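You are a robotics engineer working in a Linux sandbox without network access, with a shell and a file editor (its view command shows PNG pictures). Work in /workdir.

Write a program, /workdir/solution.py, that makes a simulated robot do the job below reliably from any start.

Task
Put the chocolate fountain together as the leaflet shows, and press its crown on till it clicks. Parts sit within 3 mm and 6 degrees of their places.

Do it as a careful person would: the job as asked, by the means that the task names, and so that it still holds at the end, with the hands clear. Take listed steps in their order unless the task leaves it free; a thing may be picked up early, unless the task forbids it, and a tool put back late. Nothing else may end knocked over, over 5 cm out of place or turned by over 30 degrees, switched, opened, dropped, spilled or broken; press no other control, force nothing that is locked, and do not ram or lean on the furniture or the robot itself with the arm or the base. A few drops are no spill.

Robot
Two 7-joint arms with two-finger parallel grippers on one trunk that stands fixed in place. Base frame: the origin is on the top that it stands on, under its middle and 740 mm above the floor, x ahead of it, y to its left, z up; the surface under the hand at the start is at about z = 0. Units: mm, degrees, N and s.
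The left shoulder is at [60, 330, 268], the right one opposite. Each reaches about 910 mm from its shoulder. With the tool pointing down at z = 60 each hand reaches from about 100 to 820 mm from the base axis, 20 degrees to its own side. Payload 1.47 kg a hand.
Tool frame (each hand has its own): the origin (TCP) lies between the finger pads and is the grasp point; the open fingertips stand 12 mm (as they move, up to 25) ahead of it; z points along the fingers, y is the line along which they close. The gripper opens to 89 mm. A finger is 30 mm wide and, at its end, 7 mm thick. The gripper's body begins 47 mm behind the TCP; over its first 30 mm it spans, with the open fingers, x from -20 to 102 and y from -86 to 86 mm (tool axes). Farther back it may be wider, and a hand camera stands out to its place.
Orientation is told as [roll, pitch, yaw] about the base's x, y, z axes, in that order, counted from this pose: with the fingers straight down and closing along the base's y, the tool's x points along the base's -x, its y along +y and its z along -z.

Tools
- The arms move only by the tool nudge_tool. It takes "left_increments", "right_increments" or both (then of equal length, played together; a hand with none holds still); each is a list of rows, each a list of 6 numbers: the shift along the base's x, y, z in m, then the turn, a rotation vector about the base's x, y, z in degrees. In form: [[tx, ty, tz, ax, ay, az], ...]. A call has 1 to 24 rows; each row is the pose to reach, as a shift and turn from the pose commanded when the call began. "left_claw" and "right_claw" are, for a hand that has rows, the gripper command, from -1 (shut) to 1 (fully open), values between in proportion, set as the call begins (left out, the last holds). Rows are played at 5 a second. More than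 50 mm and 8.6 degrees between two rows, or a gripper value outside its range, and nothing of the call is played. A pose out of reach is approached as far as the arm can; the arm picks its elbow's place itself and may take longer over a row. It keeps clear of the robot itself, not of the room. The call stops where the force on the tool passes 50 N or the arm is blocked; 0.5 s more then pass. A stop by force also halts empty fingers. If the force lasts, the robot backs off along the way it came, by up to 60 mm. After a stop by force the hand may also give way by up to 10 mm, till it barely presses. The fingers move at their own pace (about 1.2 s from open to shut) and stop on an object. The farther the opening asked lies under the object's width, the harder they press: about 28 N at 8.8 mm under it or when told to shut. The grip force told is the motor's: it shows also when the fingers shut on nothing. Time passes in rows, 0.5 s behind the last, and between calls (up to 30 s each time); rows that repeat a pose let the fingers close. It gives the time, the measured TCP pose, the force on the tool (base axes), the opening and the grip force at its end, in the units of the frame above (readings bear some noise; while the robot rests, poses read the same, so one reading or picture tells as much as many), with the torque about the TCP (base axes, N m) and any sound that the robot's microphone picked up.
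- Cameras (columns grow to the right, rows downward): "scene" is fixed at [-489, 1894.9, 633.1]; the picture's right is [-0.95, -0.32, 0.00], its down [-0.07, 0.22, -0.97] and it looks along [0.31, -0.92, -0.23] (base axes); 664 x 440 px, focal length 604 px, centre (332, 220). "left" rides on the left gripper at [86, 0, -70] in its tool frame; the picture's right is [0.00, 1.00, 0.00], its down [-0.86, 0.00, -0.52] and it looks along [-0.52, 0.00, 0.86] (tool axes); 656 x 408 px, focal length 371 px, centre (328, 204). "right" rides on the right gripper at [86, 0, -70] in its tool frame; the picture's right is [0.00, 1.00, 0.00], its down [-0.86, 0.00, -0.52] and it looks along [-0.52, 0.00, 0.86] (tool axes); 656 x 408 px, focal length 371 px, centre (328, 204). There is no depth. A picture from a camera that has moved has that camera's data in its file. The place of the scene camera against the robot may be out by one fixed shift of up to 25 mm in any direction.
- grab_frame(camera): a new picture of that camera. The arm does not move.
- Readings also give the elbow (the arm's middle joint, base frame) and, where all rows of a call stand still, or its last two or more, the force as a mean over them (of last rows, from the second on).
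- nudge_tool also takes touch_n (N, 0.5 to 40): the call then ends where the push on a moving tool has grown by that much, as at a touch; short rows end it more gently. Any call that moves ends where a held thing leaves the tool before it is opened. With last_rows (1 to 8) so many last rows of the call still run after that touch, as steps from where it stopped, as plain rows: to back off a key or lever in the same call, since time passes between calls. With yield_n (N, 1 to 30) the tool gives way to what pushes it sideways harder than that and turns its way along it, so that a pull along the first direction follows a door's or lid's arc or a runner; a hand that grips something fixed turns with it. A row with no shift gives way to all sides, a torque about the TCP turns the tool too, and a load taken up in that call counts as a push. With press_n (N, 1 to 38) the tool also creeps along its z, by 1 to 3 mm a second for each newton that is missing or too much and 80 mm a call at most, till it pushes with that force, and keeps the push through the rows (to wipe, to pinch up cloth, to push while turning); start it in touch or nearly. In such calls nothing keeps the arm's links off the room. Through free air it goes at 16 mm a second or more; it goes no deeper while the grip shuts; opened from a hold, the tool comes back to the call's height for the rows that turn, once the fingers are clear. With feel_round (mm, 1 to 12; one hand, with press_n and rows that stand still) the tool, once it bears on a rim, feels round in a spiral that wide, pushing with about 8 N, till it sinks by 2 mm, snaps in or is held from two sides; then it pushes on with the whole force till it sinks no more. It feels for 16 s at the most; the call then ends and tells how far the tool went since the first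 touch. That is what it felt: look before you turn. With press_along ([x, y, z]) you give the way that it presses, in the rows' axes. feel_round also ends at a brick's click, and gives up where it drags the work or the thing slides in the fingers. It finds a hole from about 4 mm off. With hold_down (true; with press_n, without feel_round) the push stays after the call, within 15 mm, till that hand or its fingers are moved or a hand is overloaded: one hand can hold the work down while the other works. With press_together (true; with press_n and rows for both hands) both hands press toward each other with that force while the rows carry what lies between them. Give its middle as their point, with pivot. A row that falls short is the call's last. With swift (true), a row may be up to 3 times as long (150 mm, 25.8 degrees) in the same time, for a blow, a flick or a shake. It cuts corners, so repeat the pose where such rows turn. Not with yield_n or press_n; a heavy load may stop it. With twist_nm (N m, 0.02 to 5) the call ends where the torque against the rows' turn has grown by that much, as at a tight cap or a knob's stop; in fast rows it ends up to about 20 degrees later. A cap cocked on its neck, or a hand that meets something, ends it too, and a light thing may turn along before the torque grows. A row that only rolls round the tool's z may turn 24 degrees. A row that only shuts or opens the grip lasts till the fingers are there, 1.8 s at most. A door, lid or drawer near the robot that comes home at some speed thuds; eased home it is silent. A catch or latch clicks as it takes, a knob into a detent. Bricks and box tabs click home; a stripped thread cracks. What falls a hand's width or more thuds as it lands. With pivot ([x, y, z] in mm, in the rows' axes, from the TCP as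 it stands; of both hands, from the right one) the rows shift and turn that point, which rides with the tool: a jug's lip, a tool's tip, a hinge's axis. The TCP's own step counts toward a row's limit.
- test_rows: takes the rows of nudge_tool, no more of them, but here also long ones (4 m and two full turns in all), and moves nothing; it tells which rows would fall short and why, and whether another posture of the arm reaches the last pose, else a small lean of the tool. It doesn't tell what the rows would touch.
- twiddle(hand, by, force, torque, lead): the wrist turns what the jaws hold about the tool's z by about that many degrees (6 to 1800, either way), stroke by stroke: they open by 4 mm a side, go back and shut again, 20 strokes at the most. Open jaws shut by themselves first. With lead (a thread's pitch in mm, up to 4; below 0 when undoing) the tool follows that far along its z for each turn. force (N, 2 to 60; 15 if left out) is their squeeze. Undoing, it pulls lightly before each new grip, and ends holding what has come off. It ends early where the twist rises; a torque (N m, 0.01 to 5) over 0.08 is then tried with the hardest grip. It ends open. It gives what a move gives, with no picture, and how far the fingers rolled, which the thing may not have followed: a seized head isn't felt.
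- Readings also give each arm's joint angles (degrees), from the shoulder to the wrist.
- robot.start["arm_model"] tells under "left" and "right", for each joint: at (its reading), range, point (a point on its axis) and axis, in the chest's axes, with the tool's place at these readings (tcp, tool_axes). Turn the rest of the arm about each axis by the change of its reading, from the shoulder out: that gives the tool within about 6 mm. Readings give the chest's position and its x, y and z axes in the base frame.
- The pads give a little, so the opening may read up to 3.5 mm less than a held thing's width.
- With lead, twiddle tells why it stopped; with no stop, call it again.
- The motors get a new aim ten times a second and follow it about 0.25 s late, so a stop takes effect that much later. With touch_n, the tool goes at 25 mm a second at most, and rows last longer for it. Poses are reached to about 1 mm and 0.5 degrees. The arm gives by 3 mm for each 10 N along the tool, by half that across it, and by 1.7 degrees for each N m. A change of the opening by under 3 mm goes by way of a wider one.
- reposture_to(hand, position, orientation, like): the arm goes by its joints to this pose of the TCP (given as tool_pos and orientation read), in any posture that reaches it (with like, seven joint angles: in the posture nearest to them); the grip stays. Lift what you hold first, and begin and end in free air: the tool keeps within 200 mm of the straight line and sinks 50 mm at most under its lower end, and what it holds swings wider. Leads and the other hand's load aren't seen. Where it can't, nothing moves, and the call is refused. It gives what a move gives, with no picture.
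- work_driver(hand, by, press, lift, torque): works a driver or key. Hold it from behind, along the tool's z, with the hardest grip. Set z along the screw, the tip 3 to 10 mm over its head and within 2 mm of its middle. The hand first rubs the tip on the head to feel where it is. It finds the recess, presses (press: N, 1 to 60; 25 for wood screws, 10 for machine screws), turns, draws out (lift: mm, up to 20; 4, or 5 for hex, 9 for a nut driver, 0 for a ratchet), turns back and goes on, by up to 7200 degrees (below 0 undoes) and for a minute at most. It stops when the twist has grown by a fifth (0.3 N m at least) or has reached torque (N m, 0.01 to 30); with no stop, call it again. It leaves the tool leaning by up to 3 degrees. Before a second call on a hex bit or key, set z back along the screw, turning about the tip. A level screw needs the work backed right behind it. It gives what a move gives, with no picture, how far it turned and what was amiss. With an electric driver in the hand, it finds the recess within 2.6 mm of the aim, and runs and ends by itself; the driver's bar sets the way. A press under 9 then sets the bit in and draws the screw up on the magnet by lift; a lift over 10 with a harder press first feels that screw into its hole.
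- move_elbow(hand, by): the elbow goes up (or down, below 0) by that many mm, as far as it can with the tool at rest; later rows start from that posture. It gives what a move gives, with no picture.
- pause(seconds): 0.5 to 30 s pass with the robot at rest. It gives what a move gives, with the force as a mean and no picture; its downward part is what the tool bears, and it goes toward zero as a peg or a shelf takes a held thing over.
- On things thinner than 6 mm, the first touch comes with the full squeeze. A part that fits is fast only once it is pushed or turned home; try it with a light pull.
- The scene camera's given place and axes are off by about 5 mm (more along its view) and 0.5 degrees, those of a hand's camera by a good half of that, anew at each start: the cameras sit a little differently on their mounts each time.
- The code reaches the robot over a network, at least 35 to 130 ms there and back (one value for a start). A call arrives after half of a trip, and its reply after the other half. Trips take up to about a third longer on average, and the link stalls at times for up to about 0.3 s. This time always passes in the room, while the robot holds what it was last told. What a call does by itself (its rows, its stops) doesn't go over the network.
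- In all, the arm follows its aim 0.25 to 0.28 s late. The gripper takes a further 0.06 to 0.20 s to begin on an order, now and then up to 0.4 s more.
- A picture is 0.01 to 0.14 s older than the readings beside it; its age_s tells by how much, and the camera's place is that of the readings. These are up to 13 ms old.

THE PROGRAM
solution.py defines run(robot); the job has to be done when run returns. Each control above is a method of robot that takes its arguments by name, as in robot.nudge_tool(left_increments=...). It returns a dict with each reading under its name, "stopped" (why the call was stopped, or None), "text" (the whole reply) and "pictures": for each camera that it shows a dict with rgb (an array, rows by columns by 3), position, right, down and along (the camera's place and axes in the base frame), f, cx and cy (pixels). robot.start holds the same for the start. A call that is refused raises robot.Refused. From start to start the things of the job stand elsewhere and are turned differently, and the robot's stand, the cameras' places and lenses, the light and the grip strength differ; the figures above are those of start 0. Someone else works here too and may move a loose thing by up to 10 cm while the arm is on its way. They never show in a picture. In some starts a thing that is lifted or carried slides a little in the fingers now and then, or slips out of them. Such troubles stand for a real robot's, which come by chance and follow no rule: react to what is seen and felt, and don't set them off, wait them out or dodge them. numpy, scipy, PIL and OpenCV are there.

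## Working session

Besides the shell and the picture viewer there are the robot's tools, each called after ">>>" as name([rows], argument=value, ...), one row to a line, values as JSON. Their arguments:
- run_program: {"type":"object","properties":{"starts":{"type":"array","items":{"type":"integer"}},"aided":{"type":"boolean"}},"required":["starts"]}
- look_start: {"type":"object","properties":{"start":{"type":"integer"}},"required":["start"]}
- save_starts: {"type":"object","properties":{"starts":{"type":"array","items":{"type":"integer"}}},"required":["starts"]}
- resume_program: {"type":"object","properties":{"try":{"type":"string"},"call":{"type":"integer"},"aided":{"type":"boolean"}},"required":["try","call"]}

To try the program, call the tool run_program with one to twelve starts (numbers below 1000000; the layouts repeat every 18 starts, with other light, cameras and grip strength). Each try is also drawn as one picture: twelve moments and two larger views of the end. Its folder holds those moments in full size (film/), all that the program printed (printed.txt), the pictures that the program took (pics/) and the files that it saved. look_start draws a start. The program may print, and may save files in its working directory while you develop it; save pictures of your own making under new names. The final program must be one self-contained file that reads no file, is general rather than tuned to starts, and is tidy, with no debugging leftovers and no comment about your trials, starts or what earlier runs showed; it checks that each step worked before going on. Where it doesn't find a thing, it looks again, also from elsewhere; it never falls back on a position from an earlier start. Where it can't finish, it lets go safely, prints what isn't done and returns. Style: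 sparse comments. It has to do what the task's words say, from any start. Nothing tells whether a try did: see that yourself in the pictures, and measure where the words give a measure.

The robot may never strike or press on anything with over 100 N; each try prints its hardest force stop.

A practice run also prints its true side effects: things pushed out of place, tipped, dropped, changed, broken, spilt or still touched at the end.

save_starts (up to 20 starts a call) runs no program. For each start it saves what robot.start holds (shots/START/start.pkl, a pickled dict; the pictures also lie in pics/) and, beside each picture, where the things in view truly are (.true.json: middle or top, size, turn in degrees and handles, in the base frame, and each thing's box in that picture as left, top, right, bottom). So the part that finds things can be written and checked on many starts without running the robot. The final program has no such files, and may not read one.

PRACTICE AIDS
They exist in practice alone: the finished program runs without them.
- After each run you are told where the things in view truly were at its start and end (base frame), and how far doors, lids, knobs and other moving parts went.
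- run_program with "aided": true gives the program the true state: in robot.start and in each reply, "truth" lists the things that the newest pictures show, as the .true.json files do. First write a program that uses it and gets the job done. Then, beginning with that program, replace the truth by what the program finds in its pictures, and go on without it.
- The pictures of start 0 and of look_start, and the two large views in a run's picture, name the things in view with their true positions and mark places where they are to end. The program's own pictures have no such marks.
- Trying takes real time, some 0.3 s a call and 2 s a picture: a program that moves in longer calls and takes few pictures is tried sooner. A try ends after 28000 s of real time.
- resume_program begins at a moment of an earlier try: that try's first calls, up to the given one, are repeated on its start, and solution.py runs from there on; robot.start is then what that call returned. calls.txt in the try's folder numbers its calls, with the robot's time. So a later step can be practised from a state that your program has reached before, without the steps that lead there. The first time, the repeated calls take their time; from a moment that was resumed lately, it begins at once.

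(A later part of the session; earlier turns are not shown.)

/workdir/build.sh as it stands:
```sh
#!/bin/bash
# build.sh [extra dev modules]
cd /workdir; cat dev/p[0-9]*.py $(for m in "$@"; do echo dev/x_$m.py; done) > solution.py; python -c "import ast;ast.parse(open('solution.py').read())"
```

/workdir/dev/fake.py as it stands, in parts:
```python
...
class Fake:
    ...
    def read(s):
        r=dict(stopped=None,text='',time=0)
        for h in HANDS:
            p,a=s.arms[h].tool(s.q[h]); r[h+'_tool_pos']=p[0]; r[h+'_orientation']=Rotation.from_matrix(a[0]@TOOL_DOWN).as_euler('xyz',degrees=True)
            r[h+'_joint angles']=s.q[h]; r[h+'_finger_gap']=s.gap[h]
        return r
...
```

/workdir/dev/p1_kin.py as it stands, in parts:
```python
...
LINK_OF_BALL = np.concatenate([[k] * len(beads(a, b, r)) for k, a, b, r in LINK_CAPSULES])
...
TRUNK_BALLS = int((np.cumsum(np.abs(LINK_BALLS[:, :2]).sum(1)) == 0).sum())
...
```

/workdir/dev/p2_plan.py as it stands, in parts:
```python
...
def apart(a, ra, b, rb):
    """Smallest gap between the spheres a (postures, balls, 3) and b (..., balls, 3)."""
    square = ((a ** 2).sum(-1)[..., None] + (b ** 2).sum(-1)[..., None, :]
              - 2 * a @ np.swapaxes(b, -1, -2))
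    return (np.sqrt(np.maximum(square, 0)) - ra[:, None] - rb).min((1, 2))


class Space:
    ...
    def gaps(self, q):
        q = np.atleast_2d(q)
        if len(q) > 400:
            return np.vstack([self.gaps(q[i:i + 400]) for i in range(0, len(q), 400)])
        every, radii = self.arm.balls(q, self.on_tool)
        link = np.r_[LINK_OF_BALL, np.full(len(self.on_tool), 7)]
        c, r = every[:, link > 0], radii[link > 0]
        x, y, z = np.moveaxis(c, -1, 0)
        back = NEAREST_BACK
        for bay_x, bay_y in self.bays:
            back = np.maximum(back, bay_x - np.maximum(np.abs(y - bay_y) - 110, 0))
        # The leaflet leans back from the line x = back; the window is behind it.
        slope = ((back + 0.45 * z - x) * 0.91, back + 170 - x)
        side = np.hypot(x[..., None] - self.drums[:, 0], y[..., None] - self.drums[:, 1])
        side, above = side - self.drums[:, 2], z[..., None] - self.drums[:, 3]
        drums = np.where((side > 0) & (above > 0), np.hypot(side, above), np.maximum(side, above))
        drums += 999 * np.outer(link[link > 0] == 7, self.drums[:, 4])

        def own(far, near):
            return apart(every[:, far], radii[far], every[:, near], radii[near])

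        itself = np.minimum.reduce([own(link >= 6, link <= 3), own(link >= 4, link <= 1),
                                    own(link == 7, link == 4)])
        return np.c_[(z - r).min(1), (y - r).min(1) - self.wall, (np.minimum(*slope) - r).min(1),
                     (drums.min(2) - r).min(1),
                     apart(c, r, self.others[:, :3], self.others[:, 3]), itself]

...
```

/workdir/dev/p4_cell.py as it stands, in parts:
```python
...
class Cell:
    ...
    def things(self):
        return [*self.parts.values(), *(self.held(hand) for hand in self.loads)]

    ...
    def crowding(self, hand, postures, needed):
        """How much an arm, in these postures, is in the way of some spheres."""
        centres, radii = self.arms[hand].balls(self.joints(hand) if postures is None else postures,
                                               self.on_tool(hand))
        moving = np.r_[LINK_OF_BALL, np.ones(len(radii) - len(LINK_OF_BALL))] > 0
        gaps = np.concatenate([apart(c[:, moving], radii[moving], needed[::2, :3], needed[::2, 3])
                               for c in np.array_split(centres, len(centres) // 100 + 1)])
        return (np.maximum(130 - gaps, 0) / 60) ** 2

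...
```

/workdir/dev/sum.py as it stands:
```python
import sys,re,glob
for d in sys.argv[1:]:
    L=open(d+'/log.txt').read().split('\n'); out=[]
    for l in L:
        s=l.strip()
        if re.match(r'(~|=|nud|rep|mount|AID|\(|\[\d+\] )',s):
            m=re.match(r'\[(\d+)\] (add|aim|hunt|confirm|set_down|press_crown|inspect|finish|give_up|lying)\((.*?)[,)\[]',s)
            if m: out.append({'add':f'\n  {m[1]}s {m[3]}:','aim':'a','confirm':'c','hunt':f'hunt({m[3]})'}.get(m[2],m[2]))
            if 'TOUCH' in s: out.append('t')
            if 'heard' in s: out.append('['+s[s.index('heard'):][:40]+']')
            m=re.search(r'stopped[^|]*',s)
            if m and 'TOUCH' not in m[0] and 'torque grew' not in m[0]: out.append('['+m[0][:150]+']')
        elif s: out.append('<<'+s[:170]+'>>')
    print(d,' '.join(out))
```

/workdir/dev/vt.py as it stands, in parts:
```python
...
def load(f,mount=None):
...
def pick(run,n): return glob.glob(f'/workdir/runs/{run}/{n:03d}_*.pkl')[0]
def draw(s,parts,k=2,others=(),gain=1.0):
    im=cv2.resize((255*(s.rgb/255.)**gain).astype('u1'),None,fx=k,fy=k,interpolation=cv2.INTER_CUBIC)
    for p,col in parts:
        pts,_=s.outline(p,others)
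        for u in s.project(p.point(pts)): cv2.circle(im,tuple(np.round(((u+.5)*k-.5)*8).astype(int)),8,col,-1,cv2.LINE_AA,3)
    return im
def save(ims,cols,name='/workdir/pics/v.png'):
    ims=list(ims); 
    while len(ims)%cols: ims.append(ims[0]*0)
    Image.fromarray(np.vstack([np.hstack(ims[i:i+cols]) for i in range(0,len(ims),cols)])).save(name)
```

```bash
cd /workdir && python - <<'E'
s=open('dev/p2_plan.py').read()
s=s.replace("c, r = every[:, link > 0], radii[link > 0]","c, r = every[:, TRUNK_BALLS:], radii[TRUNK_BALLS:]")
s=s.replace("np.outer(link[link > 0] == 7,","np.outer(link[TRUNK_BALLS:] == 7,")
open('dev/p2_plan.py','w').write(s)
s=open('dev/p4_cell.py').read()
s=s.replace('''        moving = np.r_[LINK_OF_BALL, np.ones(len(radii) - len(LINK_OF_BALL))] > 0
        gaps = np.concatenate([apart(c[:, moving], radii[moving], needed[::2, :3], needed[::2, 3])
                               for c in np.array_split(centres, len(centres) // 100 + 1)])
''','''        gaps = np.concatenate([apart(c, radii[TRUNK_BALLS:], needed[::2, :3], needed[::2, 3]) for c
                               in np.array_split(centres[:, TRUNK_BALLS:], len(centres) // 100 + 1)])
''')
open('dev/p4_cell.py','w').write(s)
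E
cat > dev/fk.sh <<'E'
#!/bin/bash
cd /workdir; (OMP_NUM_THREADS=1 python dev/fake.py "range(0,18,2)" $1 > /tmp/a.txt 2>&1 & OMP_NUM_THREADS=1 python dev/fake.py "range(1,18,2)" $1 > /tmp/b.txt 2>&1; wait; cat /tmp/a.txt /tmp/b.txt | uniq | cut -c1-260 | head -60)
E
chmod +x dev/fk.sh; ./build.sh log; dev/fk.sh 0
```

```text
0 0 ok 10s moves 34 via1 0.2 basi:l Pr 0.0 0.2 auge:l 0.0 2.9 colu:l 0.0 via1 1.0 Pl larg:r 0.0 via1 0.3 medi:r 0.0 Pl via1 0.3 Pr via1 smal:l 0.0 via1 1.6 Pl via1 crow:r 0.0 Pl via1
2 0 ok 9s moves 35 via2 1.4 basi:l Pr 0.0 via1 0.7 auge:l 0.0 via1 0.6 colu:l 0.0 Pr 0.5 Pl larg:r 0.0 Pl via1 0.2 medi:r 0.0 Pl via1 0.3 via1 smal:r 0.0 via1 0.4 via1 crow:r 0.0 via1
4 0 ok 9s moves 36 via1 1.5 basi:l Pr 0.0 0.5 auge:l 0.0 2.9 colu:l 0.0 via1 1.0 Pl larg:r 0.0 Pl via1 0.3 medi:r 0.0 via1 0.3 Pr via1 via2 smal:l 0.0 Pr via1 0.9 Pl crow:r 0.0 Pl via1
6 0 ok 9s moves 40 via1 0.2 basi:r Pl via1 0.0 0.6 Pr auge:l 0.0 Pr via1 0.5 via1 colu:l 0.0 Pr via1 1.0 Pl larg:r 0.0 via1 0.2 medi:r 0.0 Pl via1 via1 0.2 Pr via1 via1 smal:l 0.0 via1 3.0 crow:r 0.0 Pl via1
8 0 ok 9s moves 39 1.4 via2 basi:l Pr 0.0 via2 0.8 Pl auge:r 0.0 via1 0.5 Pr colu:l 0.0 via1 0.4 Pl larg:r 0.0 Pl via1 0.2 via1 medi:r 0.0 via1 0.4 smal:r 0.0 via1 0.3 Pr via1 via1 crow:l 0.0 via1
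10 0 ok 9s moves 42 via1 Pr 1.4 basi:l Pr via1 0.0 via1 0.2 Pl auge:r 0.0 via1 0.6 Pr via1 colu:l 0.0 Pr via1 0.1 Pl larg:r 0.0 Pl via1 0.4 via1 medi:r 0.0 via1 0.9 via1 smal:r 0.0 via1 1.3 via2 crow:r 0.0 via2
12 0 ok 9s moves 36 via1 2.3 via1 basi:l Pr 1.1 via1 0.4 Pl via2 auge:r 0.0 0.9 Pr colu:l 0.0 via1 0.3 Pl larg:r 0.0 Pl via1 0.6 medi:r 0.0 0.5 via1 smal:r 0.0 via1 0.4 Pr crow:l 0.0 via1
14 0 ok 9s moves 37 via1 1.2 via1 basi:l Pr 0.0 0.5 via1 auge:l 0.0 via1 1.0 colu:l 0.0 via1 0.8 Pl larg:r 0.0 Pl via1 0.2 medi:r 0.0 via1 0.3 Pr via1 smal:l 0.0 via1 1.5 Pl via1 crow:r 0.0 Pl via1
16 0 ok 9s moves 34 via1 1.6 basi:l Pr via1 0.0 0.9 auge:l 0.0 via1 0.1 Pl colu:r 0.0 via1 0.5 larg:r 0.0 Pl via1 0.3 medi:r 0.0 Pl via1 0.2 via1 smal:r 0.0 via1 2.0 via1 crow:r 0.0 via1
1 0 ok 10s moves 33 via1 Pr 1.4 basi:l Pr 0.0 0.2 Pl auge:r 0.0 0.2 colu:l 0.0 Pr 0.5 Pl larg:r 0.0 Pl via1 0.3 medi:r 0.0 via1 0.5 via1 smal:r 0.0 via1 2.0 via1 crow:r 0.0 via1
3 0 ok 9s moves 32 via1 1.3 Pr basi:l Pr 0.0 0.8 auge:l 0.0 2.9 colu:l 0.0 via1 0.6 Pl larg:r 0.0 Pl via1 0.3 medi:r 0.0 Pl via1 0.5 via1 smal:r 0.0 via1 0.4 crow:r 0.0 via1
5 0 ok 9s moves 35 0.7 basi:r Pl via1 0.3 0.3 Pr auge:l 0.0 Pr via1 0.2 colu:l 0.0 via1 0.9 larg:r 0.0 Pl via1 0.3 via1 medi:r 0.0 Pl via1 0.4 via1 smal:r 0.0 via1 0.4 via1 crow:r 0.0 via1
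7 0 ok 9s moves 32 0.2 basi:l Pr via1 0.0 via1 0.1 auge:l 0.0 Pr via1 0.7 colu:l 0.0 Pr 0.3 Pl larg:r 0.0 via1 0.5 medi:r 0.0 via1 0.5 via1 smal:r 0.0 via1 0.9 crow:r 0.0 via1
9 0 ok 12s moves 35 5.8 via1 basi:l Pr 1.1 via2 0.5 Pl via1 auge:r 0.0 0.3 Pr colu:l 0.2 via1 0.2 larg:l 0.0 via1 0.5 Pl medi:r 0.0 Pl 0.5 smal:r 0.0 via1 0.3 Pr via1 crow:l 0.0 via1
11 0 ok 17s moves 45 via1 via1 0.5 Pl via1 basi:r Pl via1 0.1 Pl via1 via1 1.2 Pr auge:l 0.0 0.3 colu:l 0.0 Pr via1 0.8 Pl via1 larg:r 0.0 Pl via2 0.8 via1 medi:r 0.0 via1 1.0 via1 smal:r 0.0 via1 1.0 Pr via1 crow:l 0.0 Pr via1
13 0 ok 10s moves 40 via1 Pl 1.1 basi:l Pr 0.4 via1 0.8 auge:l 0.0 2.8 colu:l 0.0 Pr via1 1.1 Pl larg:r 0.0 Pl via2 0.2 Pr medi:l 0.0 Pr via1 0.3 Pr via2 via1 smal:l 0.0 via1 2.4 Pl crow:r 0.0 via1
15 0 ok 8s moves 35 1.6 basi:l Pr 0.0 0.9 Pl auge:r 0.0 0.4 colu:l 0.0 Pr via1 0.3 Pl larg:r 0.0 Pl via1 via1 0.2 via1 medi:r 0.0 via1 0.2 smal:r 0.0 via1 0.3 Pr via1 via1 crow:l 0.0 via1
17 0 ok 8s moves 34 1.6 via1 basi:l Pr 0.0 0.4 auge:l 0.0 via1 0.2 colu:l 0.0 Pr via1 0.9 larg:r 0.0 Pl via1 0.2 via1 medi:r 0.0 Pl via1 via1 0.4 via1 smal:r 0.0 via1 0.4 crow:r 0.0 via1
```

>>> run_program(starts=[0,4,5,13], aided=true)

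```text
start 0: the program ran to its end; ended at 92 s after 38 calls; force stops 0; side effects: none; picture: runs/013_start0/film.png
truly, at the start (base frame, mm): fountain base middle [275.0, -73.0, 45.0], turned -136.0 degrees; fountain basin middle [385.0, 190.0, 23.0], turned 90.0 degrees; auger middle [253.0, 110.0, 81.0], turned 90.0 degrees; fountain column middle [168.0, 302.0, 73.0], turned -125.0 degrees; large tier middle [403.0, -320.0, 23.0], turned 90.0 degrees; medium tier middle [277.0, -417.0, 23.0], turned 90.0 degrees; small tier middle [76.0, -130.0, 19.0], turned 7.0 degrees; fountain crown middle [248.0, -533.0, 14.0], turned 54.0 degrees; fountain leaflet middle [610.0, -97.0, 133.0], turned -88.0 degrees; orange t-shirt middle [618.0, -503.0, 36.0]; tier tray middle [345.0, -365.0, 6.0], turned -90.0 degrees; basin tray middle [345.0, 185.0, 12.0], turned -90.0 degrees; green t-shirt middle [612.0, 317.0, 32.0]
truly, at the end (base frame, mm): fountain base middle [275.0, -73.0, 45.0], turned -136.0 degrees; fountain basin middle [385.0, 190.0, 23.0], turned 90.0 degrees; auger middle [253.0, 110.0, 81.0], turned 90.0 degrees; fountain column middle [168.0, 302.0, 73.0], turned -125.0 degrees; large tier middle [403.0, -320.0, 23.0], turned 90.0 degrees; medium tier middle [277.0, -417.0, 23.0], turned 90.0 degrees; small tier middle [76.0, -130.0, 19.0], turned 7.0 degrees; fountain crown middle [248.0, -533.0, 14.0], turned 54.0 degrees; basin tray middle [345.0, 185.0, 12.0], turned -90.0 degrees
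truly, parts that move: second window handle turns from 0 (shut) to 90 (open) degrees: 0 at the start, 0 to 0 on the way, 0 at the end
Not done: the crown is nowhere to be seen.

start 4: the program ran to its end; ended at 351 s after 228 calls; force stops 0; side effects: none; picture: runs/013_start4/film.png
truly, at the start (base frame, mm): fountain base middle [250.0, -50.0, 45.0], turned -36.0 degrees; fountain basin middle [358.0, 292.0, 23.0], turned -71.0 degrees; auger middle [253.0, 160.0, 81.0], turned 90.0 degrees; fountain column middle [116.0, 233.0, 73.0], turned 68.0 degrees; large tier middle [418.0, -272.0, 23.0], turned -87.0 degrees; medium tier middle [277.0, -367.0, 23.0], turned 90.0 degrees; small tier middle [45.0, -124.0, 19.0], turned -133.0 degrees; fountain crown middle [276.0, -213.0, 18.0], turned -16.0 degrees; fountain leaflet middle [609.0, -10.0, 133.0], turned -94.0 degrees; tier tray middle [345.0, -315.0, 6.0], turned -90.0 degrees; basin tray middle [345.0, 235.0, 12.0], turned -90.0 degrees; green t-shirt middle [611.0, 367.0, 32.0]
truly, at the end (base frame, mm): fountain basin middle [251.0, -50.0, 75.0], turned -101.0 degrees; auger middle [251.0, -50.0, 147.0], turned 54.0 degrees; fountain column middle [251.0, -50.0, 133.0], turned 109.0 degrees; large tier middle [251.0, -50.0, 109.0], turned -102.0 degrees; medium tier middle [251.0, -50.0, 141.0], turned 148.0 degrees; small tier middle [251.0, -50.0, 171.0], turned -102.0 degrees; fountain crown middle [251.0, -50.0, 210.0], turned 77.0 degrees; tier tray middle [345.0, -315.0, 6.0], turned -90.0 degrees; fountain leaflet middle [609.0, -10.0, 133.0], turned -94.0 degrees; basin tray middle [345.0, 236.0, 12.0], turned -90.0 degrees
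Trying again: the crown slipped out of the fingers.

start 5: the program ran to its end; ended at 346 s after 213 calls; force stops 0; side effects: none; picture: runs/013_start5/film.png
truly, at the start (base frame, mm): fountain base middle [264.0, -106.0, 45.0], turned 61.0 degrees; fountain basin middle [364.0, 181.0, 23.0], turned 88.0 degrees; auger middle [230.0, 104.0, 81.0], turned 88.0 degrees; fountain column middle [216.0, 193.0, 77.0], turned 161.0 degrees; large tier middle [403.0, -320.0, 23.0], turned 90.0 degrees; medium tier middle [277.0, -417.0, 23.0], turned 90.0 degrees; small tier middle [265.0, -295.0, 23.0], turned 90.0 degrees; fountain crown middle [345.0, -572.0, 14.0], turned 164.0 degrees; tier tray middle [345.0, -365.0, 6.0], turned -90.0 degrees; orange t-shirt middle [618.0, -503.0, 36.0]; fountain leaflet middle [609.0, -89.0, 133.0], turned -87.0 degrees; basin tray middle [324.0, 177.0, 12.0], turned -92.0 degrees
truly, at the end (base frame, mm): fountain base middle [264.0, -106.0, 45.0], turned 61.0 degrees; fountain basin middle [264.0, -106.0, 75.0], turned 149.0 degrees; auger middle [264.0, -106.0, 147.0], turned 152.0 degrees; fountain column middle [264.0, -106.0, 133.0], turned -168.0 degrees; large tier middle [265.0, -106.0, 109.0], turned 150.0 degrees; medium tier middle [264.0, -106.0, 141.0], turned 135.0 degrees; small tier middle [265.0, -106.0, 171.0], turned 150.0 degrees; fountain crown middle [264.0, -106.0, 210.0], turned 179.0 degrees; fountain leaflet middle [609.0, -89.0, 133.0], turned -87.0 degrees; tier tray middle [345.0, -365.0, 6.0], turned -90.0 degrees; basin tray middle [324.0, 177.0, 12.0], turned -92.0 degrees; green t-shirt middle [611.0, 317.0, 32.0]

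start 13: the program ran to its end; ended at 366 s after 237 calls; force stops 0; side effects: none; picture: runs/013_start13/film.png
truly, at the start (base frame, mm): fountain base middle [145.0, 22.0, 45.0], turned 4.0 degrees; fountain basin middle [385.0, 290.0, 23.0], turned 90.0 degrees; auger middle [253.0, 210.0, 81.0], turned 90.0 degrees; fountain column middle [165.0, 288.0, 73.0], turned -1.0 degrees; large tier middle [403.0, -220.0, 23.0], turned 90.0 degrees; medium tier middle [316.0, 37.0, 19.0], turned -175.0 degrees; small tier middle [101.0, -203.0, 19.0], turned -81.0 degrees; fountain crown middle [451.0, -348.0, 18.0], turned 57.0 degrees; fountain leaflet middle [611.0, 6.0, 133.0], turned -92.0 degrees; tier tray middle [345.0, -265.0, 6.0], turned -90.0 degrees; orange t-shirt middle [618.0, -403.0, 36.0]; basin tray middle [345.0, 285.0, 12.0], turned -90.0 degrees; green t-shirt middle [612.0, 417.0, 32.0]
truly, at the end (base frame, mm): fountain basin middle [146.0, 22.0, 75.0], turned -15.0 degrees; auger middle [145.0, 22.0, 147.0], turned 6.0 degrees; fountain column middle [146.0, 21.0, 133.0], turned -31.0 degrees; large tier middle [146.0, 21.0, 109.0], turned -61.0 degrees; medium tier middle [146.0, 20.0, 141.0], turned 124.0 degrees; small tier middle [146.0, 20.0, 171.0], turned -125.0 degrees; fountain crown middle [146.0, 21.0, 210.0], turned 57.0 degrees; basin tray middle [345.0, 285.0, 12.0], turned -90.0 degrees; tier tray middle [345.0, -265.0, 6.0], turned -90.0 degrees
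Trying again: the fountain has moved.
```

```bash
cd /workdir && python dev/sum.py runs/013_start{0,4,5,13}; grep -n -E "hunt|confirm|^ *=|~" runs/013_start0/log.txt | cut -c1-220 | head -60
```

```text
runs/013_start0 hunt(column) c hunt(auger) c hunt(crown) c c c <<>> Not done: the crown is nowhere to be seen.>> <<cpu 47>>
runs/013_start4 hunt(column) c hunt(auger) c hunt(crown) 
  33s basin: inspect a t t 
  88s auger: a t t 
  125s column: a t 
  168s large tier: a t 
  212s medium tier: a t 
  245s small tier: a t 
  291s crown: [stopped (right hand): the held thing left the tool] <<>> Trying again: the crown slipped out of the fingers.>> 
  314s crown: hunt(crown) c a t [heard: snap] <<cpu 41>>
runs/013_start5 hunt(column) c hunt(auger) c hunt(crown) 
  35s basin: inspect a t t t 
  98s auger: a t t 
  149s column: a t 
  196s large tier: a t t 
  240s medium tier: a t 
  280s small tier: a t 
  314s crown: a t [heard: snap] <<cpu 37>>
runs/013_start13 hunt(column) c hunt(auger) c hunt(crown) c 
  39s basin: inspect <<>> Trying again: the fountain has moved.>> 
  53s basin: inspect a t t 
  117s auger: a t t 
  155s column: a t 
  202s large tier: a t 
  247s medium tier: a t 
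  288s small tier: a t 
  330s crown: a t [heard: snap] <<cpu 42>>
11:    = basin[386.2, 188.0, 1.9]t1.0! true [385.0, 190.0, 23.0]
13:    = base[276.1, -70.5, 0.0]t0.0! true [275.0, -73.0, 45.0]
15:    = large tier[405.3, -319.0, 3.7]t0.7! true [403.0, -320.0, 23.0]
17:    = medium tier[278.8, -416.1, 2.6]t0.2! true [277.0, -417.0, 23.0]
19:    = small tier[74.7, -128.0, 0.9]t0.3! small tier[207.6, 566.4, 2.0]t0.0 small tier[564.1, 384.7, 2.0]t0.0 true [76.0, -130.0, 19.0]
21:  [16] hunt(column,.)
23:      = column[166.7, 301.2, 1.1]t0.5 column[552.1, -213.4, 2.0]t0.0 true [168.0, 302.0, 73.0]
24:    [16] confirm(column[166.7, 301.2, 1.1]t0.5)
27:        = column[167.8, 301.5, 1.9]t1.1! column[-40.4, 477.1, 2.0]t0.7 column[352.3, 338.2, 1.9]t0.9 true [168.0, 302.0, 73.0]
28:      ~confirm #5 column[167.7, 301.6, 2.0]t1.0 share 0.52 n 156 err [-1.   0.7  2. ] tilt 0 yaw -125.0
29:      ~confirm #5 column[167.6, 301.6, 2.2]t0.8 share 0.54 n 179 err [-0.9  0.4  2.2] tilt 0 yaw -125.0
30:      ~confirm #5 column[-40.4, 477.1, 1.9]t0.7 share 0.37 n 53 err [-207.7  175.7    1.9] tilt 0 yaw -125.0
31:      = column[167.6, 301.6, 2.2]t0.8
32:  [28] hunt(auger,.)
34:      = auger[253.4, 109.8, 8.2]t0.2 auger[249.1, -523.6, 8.0]t0.0 true [253.0, 110.0, 81.0]
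35:    [28] confirm(auger[253.4, 109.8, 8.2]t0.2)
38:        = auger[251.8, 110.8, 8.2]t0.6 true [253.0, 110.0, 81.0]
39:      ~confirm #6 auger[251.8, 110.8, 8.2]t0.6 share 0.40 n 123 err [-0.7  0.4  0.2] tilt 0 yaw 90.0
40:      ~confirm #6 auger[252.2, 111.0, 8.2]t0.6 share 0.38 n 126 err [-0.3  0.5  0.2] tilt 0 yaw 90.0
41:      = auger[251.8, 110.8, 8.2]t0.6
42:  [37] hunt(crown,.)
44:      = crown[247.2, -531.6, 2.0]t0.2 crown[550.8, -206.8, 1.9]t0.0 crown[554.9, 3.0, 1.9]t0.1 crown[549.3, 388.7, 2.0]t0.0 true [248.0, -533.0, 14.0]
45:    [37] confirm(crown[247.2, -531.6, 2.0]t0.2)
46:      = None
47:    [37] confirm(crown[550.8, -206.8, 1.9]t0.0)
50:        = crown[468.5, -358.6, 2.0]t0.1 crown[462.2, 84.5, 2.0]t0.0 crown[468.4, -53.5, 2.0]t0.0 true [248.0, -533.0, 14.0]
51:      ~confirm #7 crown[541.6, -197.3, 1.9]t0.0 share 0.25 n 73 err [293.6 335.7   1.9] tilt 0 yaw 54.0
52:      ~confirm #7 crown[468.5, -358.6, 2.0]t0.1 share 0.30 n 29 err [220.5 174.4   2. ] tilt 0 yaw 54.0
53:      ~confirm #7 crown[462.2, 84.5, 2.0]t0.0 share 0.29 n 31 err [214.2 617.5   2. ] tilt 0 yaw 54.0
54:      = None
57:      = crown[247.2, -531.6, 2.0]t0.2 crown[550.8, -206.8, 1.9]t0.0 crown[549.3, 388.7, 2.0]t0.0 true [248.0, -533.0, 14.0]
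58:    [48] confirm(crown[549.3, 388.7, 2.0]t0.0)
61:        = true [248.0, -533.0, 14.0]
62:      ~confirm #9 crown[544.9, 380.8, 2.0]t0.0 share 0.15 n 73 err [296.9 913.8   2. ] tilt 0 yaw 54.0
63:      = None
66:      = crown[247.2, -531.0, 1.6]t0.1! crown[553.9, -206.8, 2.3]t0.1 crown[549.3, 388.7, 2.0]t0.0 true [248.0, -533.0, 14.0]
69:      = crown[247.2, -531.0, 1.6]t0.1! crown[554.2, -207.1, 2.2]t0.0 crown[549.2, 388.6, 1.9]t0.0 true [248.0, -533.0, 14.0]
72:      = crown[247.7, -532.0, 1.0]t0.2! crown[554.2, -207.1, 2.2]t0.0 crown[549.2, 388.6, 1.9]t0.0 true [248.0, -533.0, 14.0]
75:      = crown[247.7, -532.0, 1.0]t0.2! crown[554.2, -207.1, 2.2]t0.0 crown[560.2, 385.1, 2.1]t0.1 true [248.0, -533.0, 14.0]
78:      = crown[247.7, -532.0, 1.0]t0.2! crown[554.2, -207.1, 2.2]t0.0 true [248.0, -533.0, 14.0]
81:      = crown[247.8, -532.1, 0.9]t0.4! crown[551.2, -204.9, 2.3]t0.1 true [248.0, -533.0, 14.0]
84:      = crown[247.8, -532.1, 0.9]t0.4! crown[555.0, -202.0, 2.0]t0.0 true [248.0, -533.0, 14.0]
88:      = crown[247.8, -532.1, 0.9]t0.4! crown[555.0, -202.0, 2.0]t0.0 true [248.0, -533.0, 14.0]
89:    (hunt cpu 29.1)
```

```bash
cd /workdir && sed -n '/add(crown/,$p' runs/013_start4/log.txt | cut -c1-200 | head -50; echo; for s in 4 5 13; do sed -n '/add(basin/,/add(auger/p' runs/013_start$s/log.txt | grep -E "~|TOUCH|insert|foot|>>" | cut -c1-190; echo; done
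```

```text
[291] add(crown)
  [291] take(crown)
    [291] reach_for(crown)
      [291] park(left,.)
        rep l [360.0, 199.0, 419.9] [0.0, 15.2, 45.1] F [0.1, 0.3, -0.7] gap 66.2 [0, -21, 10, 105, 16, 104, -123]    
      rep r [278.9, -213.6, 123.8] [-0.3, 44.0, -15.0] F [0.6, 0.7, -0.4] gap 72.8 [94, 68, -96, 133, 51, 120, 154]    
      nud r [279.5, -213.7, 123.8] [-0.3, 44.0, -14.9] F [0.7, 0.4, 0.1] gap 79.5     
    [298] watch(right,crown)
      ~watch #62 crown[276.2, -212.7, 1.3]t0.4 share 0.66 n 106 err [ 0.2  0.3 -2.7] tilt 0 yaw -16.0
      ~watch #63 crown[276.2, -212.7, 1.4]t0.4 share 0.66 n 106 err [ 0.2  0.3 -2.6] tilt 0 yaw -16.0
    nud r [278.6, -213.7, 83.7] [0.4, 43.9, -15.0] F [-0.5, 0.3, 0.0] gap 79.5     
    [301] watch(right,crown)
      ~watch #64 crown[276.2, -212.7, 1.2]t0.5 share 0.68 n 130 err [ 0.1  0.4 -2.8] tilt 0 yaw -16.0
      ~watch #65 crown[276.2, -212.8, 1.5]t0.6 share 0.66 n 130 err [ 0.1  0.3 -2.6] tilt 0 yaw -16.0
    ~take #65 crown[276.3, -212.9, 1.1]t0.8 share 0.67 n 236 err [ 0.2  0.3 -2.9] tilt 0 yaw -16.0
    nud r [280.2, -214.5, 42.0] [0.1, 44.1, -15.0] F [0.0, -0.9, -0.2] gap 79.5     
    ~take #66 crown[276.3, -212.9, 1.6]t1.0 share 0.69 n 172 err [ 0.2  0.3 -2.4] tilt 0 yaw -16.0
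    nud r [280.2, -214.5, 42.1] [0.0, 44.1, -15.0] F [-0.7, 0.6, 2.9] gap 53.6     
    ~check_load #67 crown[276.3, -213.6, 1.4]t1.7 share 0.71 n 160 err [-0.1 -0.4 -2.6] tilt 0 yaw -16.0
    ~check_load #67 crown[275.5, -213.5, -0.2]t1.9 share 0.67 n 159 err [-0.  -0.5 -4.2] tilt 0 yaw -16.0
    nud r [279.8, -214.0, 121.7] [0.1, 44.1, -15.0] F [0.0, 0.6, 0.5] gap 52.8  foot [ 275.9 -213.    81. ]   
  [310] bring(right)
    [310] park(left,.)
      rep l [362.3, 205.4, 420.0] [0.0, 14.9, 46.5] F [0.3, 0.2, 0.1] gap 66.2 [1, -21, 9, 105, 16, 104, -122]   stopped (right hand): the held thing left the tool 
>> Trying again: the crown slipped out of the fingers.
[314] back_off(left)
[314] back_off(right)
[314] add(crown)
  [314] hunt(crown)
    rep r [302.0, -186.3, 375.9] [0.1, 31.0, 44.8] F [-0.3, 0.4, -0.2] gap 0.0 [128, 38, -119, 104, 12, 120, 135]    
    [316] candidates(.,crown)
      = crown[256.3, -230.6, 1.9]t0.0 true [256.0, -231.0, 18.0]
    [316] confirm(crown[256.3, -230.6, 1.9]t0.0)
      rep r [283.0, -204.3, 231.5] [-0.1, 31.1, 44.9] F [-0.4, 0.5, 0.0] gap 0.0 [136, 45, -116, 130, 19, 100, 136]    
      [318] candidates(.,crown)
        = crown[256.5, -230.4, 1.7]t0.1 true [256.0, -231.0, 18.0]
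      ~confirm #69 crown[256.5, -230.4, 1.7]t0.1 share 0.70 n 73 err [ 0.4  0.6 -2.3] tilt 0 yaw -15.0
      ~confirm #69 crown[256.5, -230.4, 1.7]t0.1 share 0.70 n 73 err [ 0.4  0.6 -2.3] tilt 0 yaw -15.0
      = crown[256.5, -230.4, 1.7]t0.1
  [318] take(crown)
    [318] reach_for(crown)
      rep r [260.3, -229.8, 122.7] [-0.1, 44.3, -0.2] F [-0.6, -0.7, 0.6] gap 0.0 [102, 50, -93, 136, 38, 104, 154]    
      nud r [259.8, -230.1, 123.0] [0.0, 44.2, -0.1] F [0.8, 0.6, 0.5] gap 80.1     
    [324] watch(right,crown)
      ~watch #70 crown[256.5, -230.4, 0.3]t0.4 share 0.71 n 106 err [ 0.5  0.7 -3.7] tilt 0 yaw -15.0
      ~watch #71 crown[256.5, -230.4, 0.3]t0.4 share 0.71 n 106 err [ 0.5  0.7 -3.7] tilt 0 yaw -15.0
    nud r [260.7, -231.3, 81.0] [-0.1, 43.7, -0.1] F [-0.3, -0.4, -0.1] gap 80.1     
    [327] watch(right,crown)
      ~watch #72 crown[256.4, -230.4, 0.7]t0.5 share 0.69 n 132 err [ 0.4  0.7 -3.3] tilt 0 yaw -15.0
      ~watch #73 crown[256.5, -230.4, 0.7]t0.5 share 0.69 n 132 err [ 0.4  0.7 -3.3] tilt 0 yaw -15.0

      ~watch #7 base[249.4, -50.2, 0.0]t0.0 share 0.60 n 199 err [-0.6 -0.2  0. ] tilt 0 yaw -36.0
      ~watch #8 base[249.9, -50.6, 0.0]t0.0 share 0.60 n 198 err [-0.1 -0.6  0. ] tilt 0 yaw -36.0
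      ~watch #9 base[250.6, -50.1, 0.0]t0.0 share 0.64 n 132 err [ 0.6 -0.1  0. ] tilt 0 yaw -36.0
      ~watch #10 base[250.2, -49.4, 0.0]t0.0 share 0.64 n 132 err [0.2 0.6 0. ] tilt 0 yaw -36.0
    ~inspect #10 base[250.0, -50.6, 0.0]t0.0 share 0.57 n 330 err [ 0.  -0.6  0. ] tilt 0 yaw -36.0
      ~watch #11 basin[359.6, 292.6, 1.7]t1.5 share 0.58 n 279 err [ 1.3  0.9 -2.8] tilt 1 yaw -71.0
      ~watch #12 basin[359.6, 292.5, 1.7]t1.5 share 0.58 n 279 err [ 1.3  0.9 -2.8] tilt 1 yaw -71.0
      ~watch #13 basin[359.5, 292.8, 2.2]t0.0 share 0.39 n 352 err [ 1.5  0.8 -2.3] tilt 1 yaw -71.0
      ~watch #14 basin[359.6, 292.5, 2.0]t1.1 share 0.43 n 351 err [ 1.5  0.9 -2.5] tilt 1 yaw -71.0
    ~take #14 basin[359.5, 292.5, 2.0]t1.2 share 0.49 n 631 err [ 1.4  0.9 -2.5] tilt 1 yaw -71.0
    ~take #15 basin[360.4, 292.8, 2.1]t0.9 share 0.43 n 231 err [ 2.2  0.9 -2.4] tilt 1 yaw -71.0
    ~check_load #16 basin[359.7, 292.0, 2.0]t1.6 share 0.49 n 219 err [ 1.4  0.4 -2.5] tilt 0 yaw -71.0
    ~check_load #16 basin[358.1, 291.9, 3.3]t0.6 share 0.53 n 203 err [ 0.1  0.1 -1.2] tilt 0 yaw -71.0
    nud l [359.3, 291.8, 113.3] [-0.3, 0.1, 15.0] F [0.0, 0.7, -1.9] gap 26.5  foot [359.4 291.2  82. ]   
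    rep l [251.8, -50.5, 201.6] [1.0, 0.8, -14.9] F [-0.1, 0.1, -2.8] gap 26.5 [103, -7, -38, 127, -5, 60, -128] foot [251.4 -50.2 170.3]   
  [70] insert(left)
      ~check_load #17 basin[251.7, -50.5, 170.3]t1.0 share 0.53 n 219 err [ 2.4 -0.4 -2.2] tilt 1 yaw -101.0
      ~aim #18 base[250.1, -50.8, 0.0]t0.0 share 0.52 n 166 err [ 0.1 -0.8  0. ] tilt 0 yaw -36.0
    nud l [249.1, -52.2, 129.8] [1.1, 1.6, -14.9] F [-0.3, -0.4, -1.8] gap 26.5  foot [248.6 -52.   98.5]   
    nud l [250.5, -50.4, 126.3] [1.4, 2.0, -15.0] F [0.3, -0.2, -1.9] gap 26.5  foot [249.8 -50.   95. ]   
    nud l [250.1, -49.0, 103.7] [0.8, 1.9, -15.0] F [-1.2, -0.2, -2.0] gap 26.5  foot [249.4 -48.9  72.4]  stopped in row 10 (left hand): TOUCH 
    nud l [251.0, -50.0, 106.0] [0.7, 1.8, -15.0] F [0.4, 0.5, -2.4] gap 26.5  foot [250.3 -50.   74.7]   
    nud l [252.2, -50.3, 110.7] [1.4, 2.0, -15.0] F [-0.7, 0.3, -1.7] gap 26.5  foot [251.5 -49.9  79.4]   
    nud l [252.6, -50.7, 86.5] [1.0, 1.9, -15.0] F [1.4, -0.7, -2.2] gap 26.5  foot [251.9 -50.5  55.2]  stopped in row 11 (left hand): TOUCH 
  ~add #19 basin[249.8, -49.7, 56.1]t0.2 share 0.80 n 290 err [-0.2  0.2 -0.4] tilt 0 yaw -101.0

      ~watch #7 base[263.9, -107.4, 0.0]t0.0 share 0.67 n 167 err [-0.1 -1.4  0. ] tilt 0 yaw 61.0
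      ~watch #8 base[264.2, -106.8, 0.0]t0.0 share 0.68 n 167 err [ 0.2 -0.8  0. ] tilt 0 yaw 61.0
      ~watch #9 base[264.1, -107.1, 0.0]t0.0 share 0.59 n 165 err [ 0.1 -1.1  0. ] tilt 0 yaw 61.0
      ~watch #10 base[264.1, -106.2, 0.0]t0.0 share 0.63 n 165 err [ 0.1 -0.2  0. ] tilt 0 yaw 61.0
    ~inspect #10 base[264.1, -106.6, 0.0]t0.0 share 0.64 n 332 err [ 0.1 -0.6  0. ] tilt 0 yaw 61.0
      ~watch #11 basin[364.8, 182.5, 1.6]t1.2 share 0.56 n 279 err [ 0.4  1.4 -2.9] tilt 0 yaw 88.0
      ~watch #12 basin[364.8, 182.5, 1.7]t1.2 share 0.55 n 279 err [ 0.4  1.4 -2.8] tilt 0 yaw 88.0
      ~watch #13 basin[364.5, 182.4, 1.7]t1.3 share 0.50 n 321 err [ 0.1  1.3 -2.8] tilt 0 yaw 88.0
      ~watch #14 basin[364.5, 182.4, 1.7]t1.4 share 0.51 n 322 err [ 0.1  1.3 -2.8] tilt 0 yaw 88.0
    ~take #14 basin[364.6, 182.4, 1.6]t1.3 share 0.52 n 602 err [ 0.2  1.3 -2.9] tilt 0 yaw 88.0
    ~take #15 basin[366.0, 178.8, 2.0]t0.7 share 0.39 n 235 err [ 1.8 -2.1 -2.5] tilt 0 yaw 88.0
    ~check_load #16 basin[364.9, 182.9, 1.9]t1.3 share 0.33 n 208 err [-0.5  0.8 -2.6] tilt 0 yaw 89.0
    ~check_load #16 basin[364.9, 182.6, 5.0]t0.8 share 0.67 n 201 err [-0.3  0.7  0.5] tilt 0 yaw 89.0
    nud r [363.0, 182.1, 111.1] [0.0, 0.0, -45.1] F [0.3, 0.2, -2.0] gap 25.8  foot [363.9 181.4  82.7]   
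    rep r [328.8, -83.4, 200.1] [-12.8, -6.5, 2.2] F [0.3, 0.5, -2.4] gap 25.8 [66, -15, -14, 136, -19, 65, -121] foot [333.3 -89.4 172.7]   
    rep r [262.9, -106.8, 198.3] [-0.4, 0.5, 14.7] F [0.1, -0.1, -1.5] gap 25.8 [73, -34, -23, 150, -14, 63, -135] foot [ 263.8 -106.6  169.9]   
  [77] insert(right)
      ~check_load #17 basin[263.9, -106.5, 170.1]t0.4 share 0.62 n 202 err [-1.2 -0.6  0.6] tilt 1 yaw 149.0
      ~aim #18 base[260.9, -104.5, 0.0]t0.0 share 0.61 n 158 err [-3.1  1.5  0. ] tilt 0 yaw 61.0
    nud r [263.2, -106.7, 126.7] [-0.2, 1.0, 14.7] F [0.9, 0.2, -2.1] gap 25.8  foot [ 264.  -106.4   98.5]   
    nud r [263.2, -107.0, 124.1] [-0.6, 0.6, 14.7] F [0.1, 0.7, -1.7] gap 25.8  foot [ 264.2 -106.9   95.9]   
    nud r [262.8, -107.3, 100.8] [-0.5, 0.8, 14.7] F [1.3, 0.1, -1.6] gap 25.8  foot [ 263.7 -107.1   72.6]  stopped in row 10 (right hand): TOUCH 
    nud r [262.8, -107.2, 104.6] [-0.5, 0.8, 14.7] F [0.2, -0.2, -1.9] gap 25.8  foot [ 263.7 -107.    76.4]   
    nud r [265.3, -106.2, 107.8] [-0.5, 0.8, 14.7] F [-0.4, 0.1, -2.0] gap 25.8  foot [ 266.2 -106.    79.6]   
    nud r [265.0, -106.1, 102.9] [-0.5, 0.8, 14.7] F [-1.0, 0.2, -1.2] gap 25.8  foot [ 265.9 -105.9   74.7]  stopped in row 4 (right hand): TOUCH 
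    nud r [266.1, -106.2, 105.7] [-0.5, 0.8, 14.7] F [-0.3, -0.1, -1.9] gap 25.8  foot [ 267.  -106.    77.5]   
    nud r [262.7, -105.6, 110.2] [-0.2, 1.2, 14.7] F [-0.7, -0.4, -2.1] gap 25.8  foot [ 263.4 -105.3   82. ]   
    nud r [262.4, -106.0, 85.7] [-0.5, 0.8, 14.7] F [-0.5, -0.5, -1.4] gap 25.8  foot [ 263.3 -105.8   57.5]  stopped in row 10 (right hand): TOUCH 
  ~add #19 basin[263.5, -106.1, 56.5]t0.2 share 0.80 n 295 err [-0.4 -0.1 -0. ] tilt 0 yaw 149.0

      ~watch #8 base[147.7, 22.3, 0.0]t0.0 share 0.57 n 158 err [2.7 0.3 0. ] tilt 0 yaw 4.0
      ~watch #9 base[147.8, 22.9, 0.0]t0.0 share 0.58 n 158 err [2.8 0.9 0. ] tilt 0 yaw 4.0
      ~watch #10 base[144.8, 21.8, 0.0]t0.0 share 0.63 n 208 err [-0.2 -0.2  0. ] tilt 0 yaw 4.0
      ~watch #11 base[144.8, 21.8, 0.0]t0.0 share 0.65 n 209 err [-0.2 -0.2  0. ] tilt 0 yaw 4.0
>> Trying again: the fountain has moved.
      ~watch #12 base[144.9, 21.5, 0.0]t0.0 share 0.64 n 197 err [-0.1 -0.5  0. ] tilt 0 yaw 4.0
      ~watch #13 base[147.1, 22.3, 0.0]t0.0 share 0.57 n 197 err [2.1 0.3 0. ] tilt 0 yaw 4.0
      ~watch #14 base[147.1, 22.3, 0.0]t0.0 share 0.57 n 197 err [2.1 0.3 0. ] tilt 0 yaw 4.0
      ~watch #15 base[145.1, 21.8, 0.0]t0.0 share 0.77 n 217 err [ 0.1 -0.2  0. ] tilt 0 yaw 4.0
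      ~watch #16 base[145.1, 21.8, 0.0]t0.0 share 0.78 n 217 err [ 0.1 -0.2  0. ] tilt 0 yaw 4.0
    ~inspect #16 base[145.1, 21.7, 0.0]t0.0 share 0.71 n 415 err [ 0.1 -0.3  0. ] tilt 0 yaw 4.0
      ~watch #17 basin[384.1, 290.9, 3.6]t0.5 share 0.55 n 274 err [-0.7  0.8 -0.9] tilt 0 yaw 90.0
      ~watch #18 basin[386.0, 291.3, 0.9]t1.7 share 0.51 n 272 err [ 0.4  1.2 -3.6] tilt 0 yaw 90.0
      ~watch #19 basin[385.9, 290.3, 2.8]t0.9 share 0.39 n 277 err [ 1.1  0.1 -1.7] tilt 0 yaw 90.0
      ~watch #20 basin[386.0, 291.3, 0.9]t1.7 share 0.52 n 271 err [ 0.4  1.2 -3.6] tilt 0 yaw 90.0
      ~watch #21 basin[385.8, 290.3, 3.1]t1.0 share 0.40 n 277 err [ 1.1  0.1 -1.4] tilt 0 yaw 90.0
      ~watch #22 basin[386.0, 291.3, 0.9]t1.7 share 0.51 n 271 err [ 0.4  1.2 -3.6] tilt 0 yaw 90.0
      ~watch #23 basin[386.1, 290.5, 2.2]t0.7 share 0.39 n 275 err [ 1.2  0.2 -2.3] tilt 0 yaw 90.0
      ~watch #24 basin[386.2, 290.4, 2.3]t0.7 share 0.39 n 275 err [ 1.2  0.2 -2.2] tilt 0 yaw 90.0
      ~watch #25 basin[383.7, 291.3, 2.9]t1.0 share 0.46 n 340 err [-0.9  1.2 -1.6] tilt 0 yaw 90.0
      ~watch #26 basin[383.8, 291.2, 3.0]t0.8 share 0.47 n 340 err [-0.9  1.2 -1.5] tilt 0 yaw 90.0
    ~take #26 basin[386.1, 291.2, 1.1]t1.7 share 0.44 n 609 err [ 0.6  0.9 -3.4] tilt 0 yaw 90.0
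    ~take #27 basin[384.3, 290.9, 2.0]t1.3 share 0.39 n 207 err [-0.5  0.6 -1.5] tilt 0 yaw 90.0
    ~check_load #28 basin[387.4, 292.8, 1.9]t1.8 share 0.40 n 206 err [ 0.2  0.3 -1.6] tilt 0 yaw 90.0
    ~check_load #28 basin[387.1, 292.9, 4.6]t2.7 share 0.38 n 193 err [-0.1  0.1  1. ] tilt 0 yaw 90.0
    nud l [384.9, 290.4, 111.6] [0.0, 0.0, -45.2] F [-0.8, 0.5, -1.6] gap 26.1  foot [384.6 291.5  80.5]   
    rep l [391.0, 168.3, 158.5] [-22.5, -9.2, -63.9] F [0.0, -0.1, -2.3] gap 26.1 [-3, -6, 17, 135, 25, 65, 114] foot [382.4 160.  129.7]   
    rep l [145.4, 20.9, 201.2] [-1.9, -0.9, -150.1] F [-0.6, -0.5, -2.2] gap 26.1 [42, -30, 29, 146, 17, 64, 89] foot [145.6  21.5 170. ]   
  [100] insert(left)
      ~check_load #29 basin[145.8, 21.9, 170.0]t0.6 share 0.41 n 208 err [ 0.8  0.7 -2.5] tilt 2 yaw -15.0
      ~aim #30 base[145.7, 21.6, 0.0]t0.0 share 0.49 n 165 err [ 0.7 -0.4  0. ] tilt 0 yaw 4.0
    nud l [144.6, 20.3, 129.1] [-1.3, -0.9, -150.1] F [-0.2, -0.5, -1.6] gap 26.1  foot [145.1  21.   97.9]   
    nud l [144.6, 21.5, 125.8] [-1.0, -1.3, -150.1] F [0.7, 0.6, -1.7] gap 26.1  foot [145.   21.9  94.5]   
    nud l [145.5, 21.7, 93.4] [-1.4, -1.2, -150.1] F [0.4, -0.7, -1.9] gap 26.1  foot [145.9  22.4  62.2]  stopped in row 14 (left hand): TOUCH 
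    nud l [145.2, 21.7, 96.4] [-1.2, -1.2, -150.0] F [2.6, 0.5, -2.5] gap 26.1  foot [145.6  22.3  65.2]   
    nud l [145.4, 21.7, 99.8] [-1.4, -1.2, -150.1] F [-0.1, -0.3, -1.2] gap 26.1  foot [145.8  22.4  68.6]   
    nud l [145.9, 20.9, 88.5] [-1.4, -1.3, -150.1] F [-0.5, 1.1, -1.3] gap 26.1  foot [146.2  21.5  57.3]  stopped in row 6 (left hand): TOUCH 
  ~add #31 basin[146.1, 21.4, 56.1]t1.0 share 0.62 n 258 err [ 1.4  0.5 -0.4] tilt 0 yaw -15.0
```

```bash
cd /workdir && cat > dev/t17.py <<'E'
exec(open('/workdir/dev/vt.py').read())
ims=[]
for run,n in (('013_start13',18),('013_start13',29),('013_start5',13),('013_start5',17)):
    s=load(pick(run,n)); p=s.things['basin']
    ims.append(draw(s,[(p,(255,0,0))],k=1,gain=0.7))
save(ims,2)
E
python dev/t17.py
```

```text
(no output)
```

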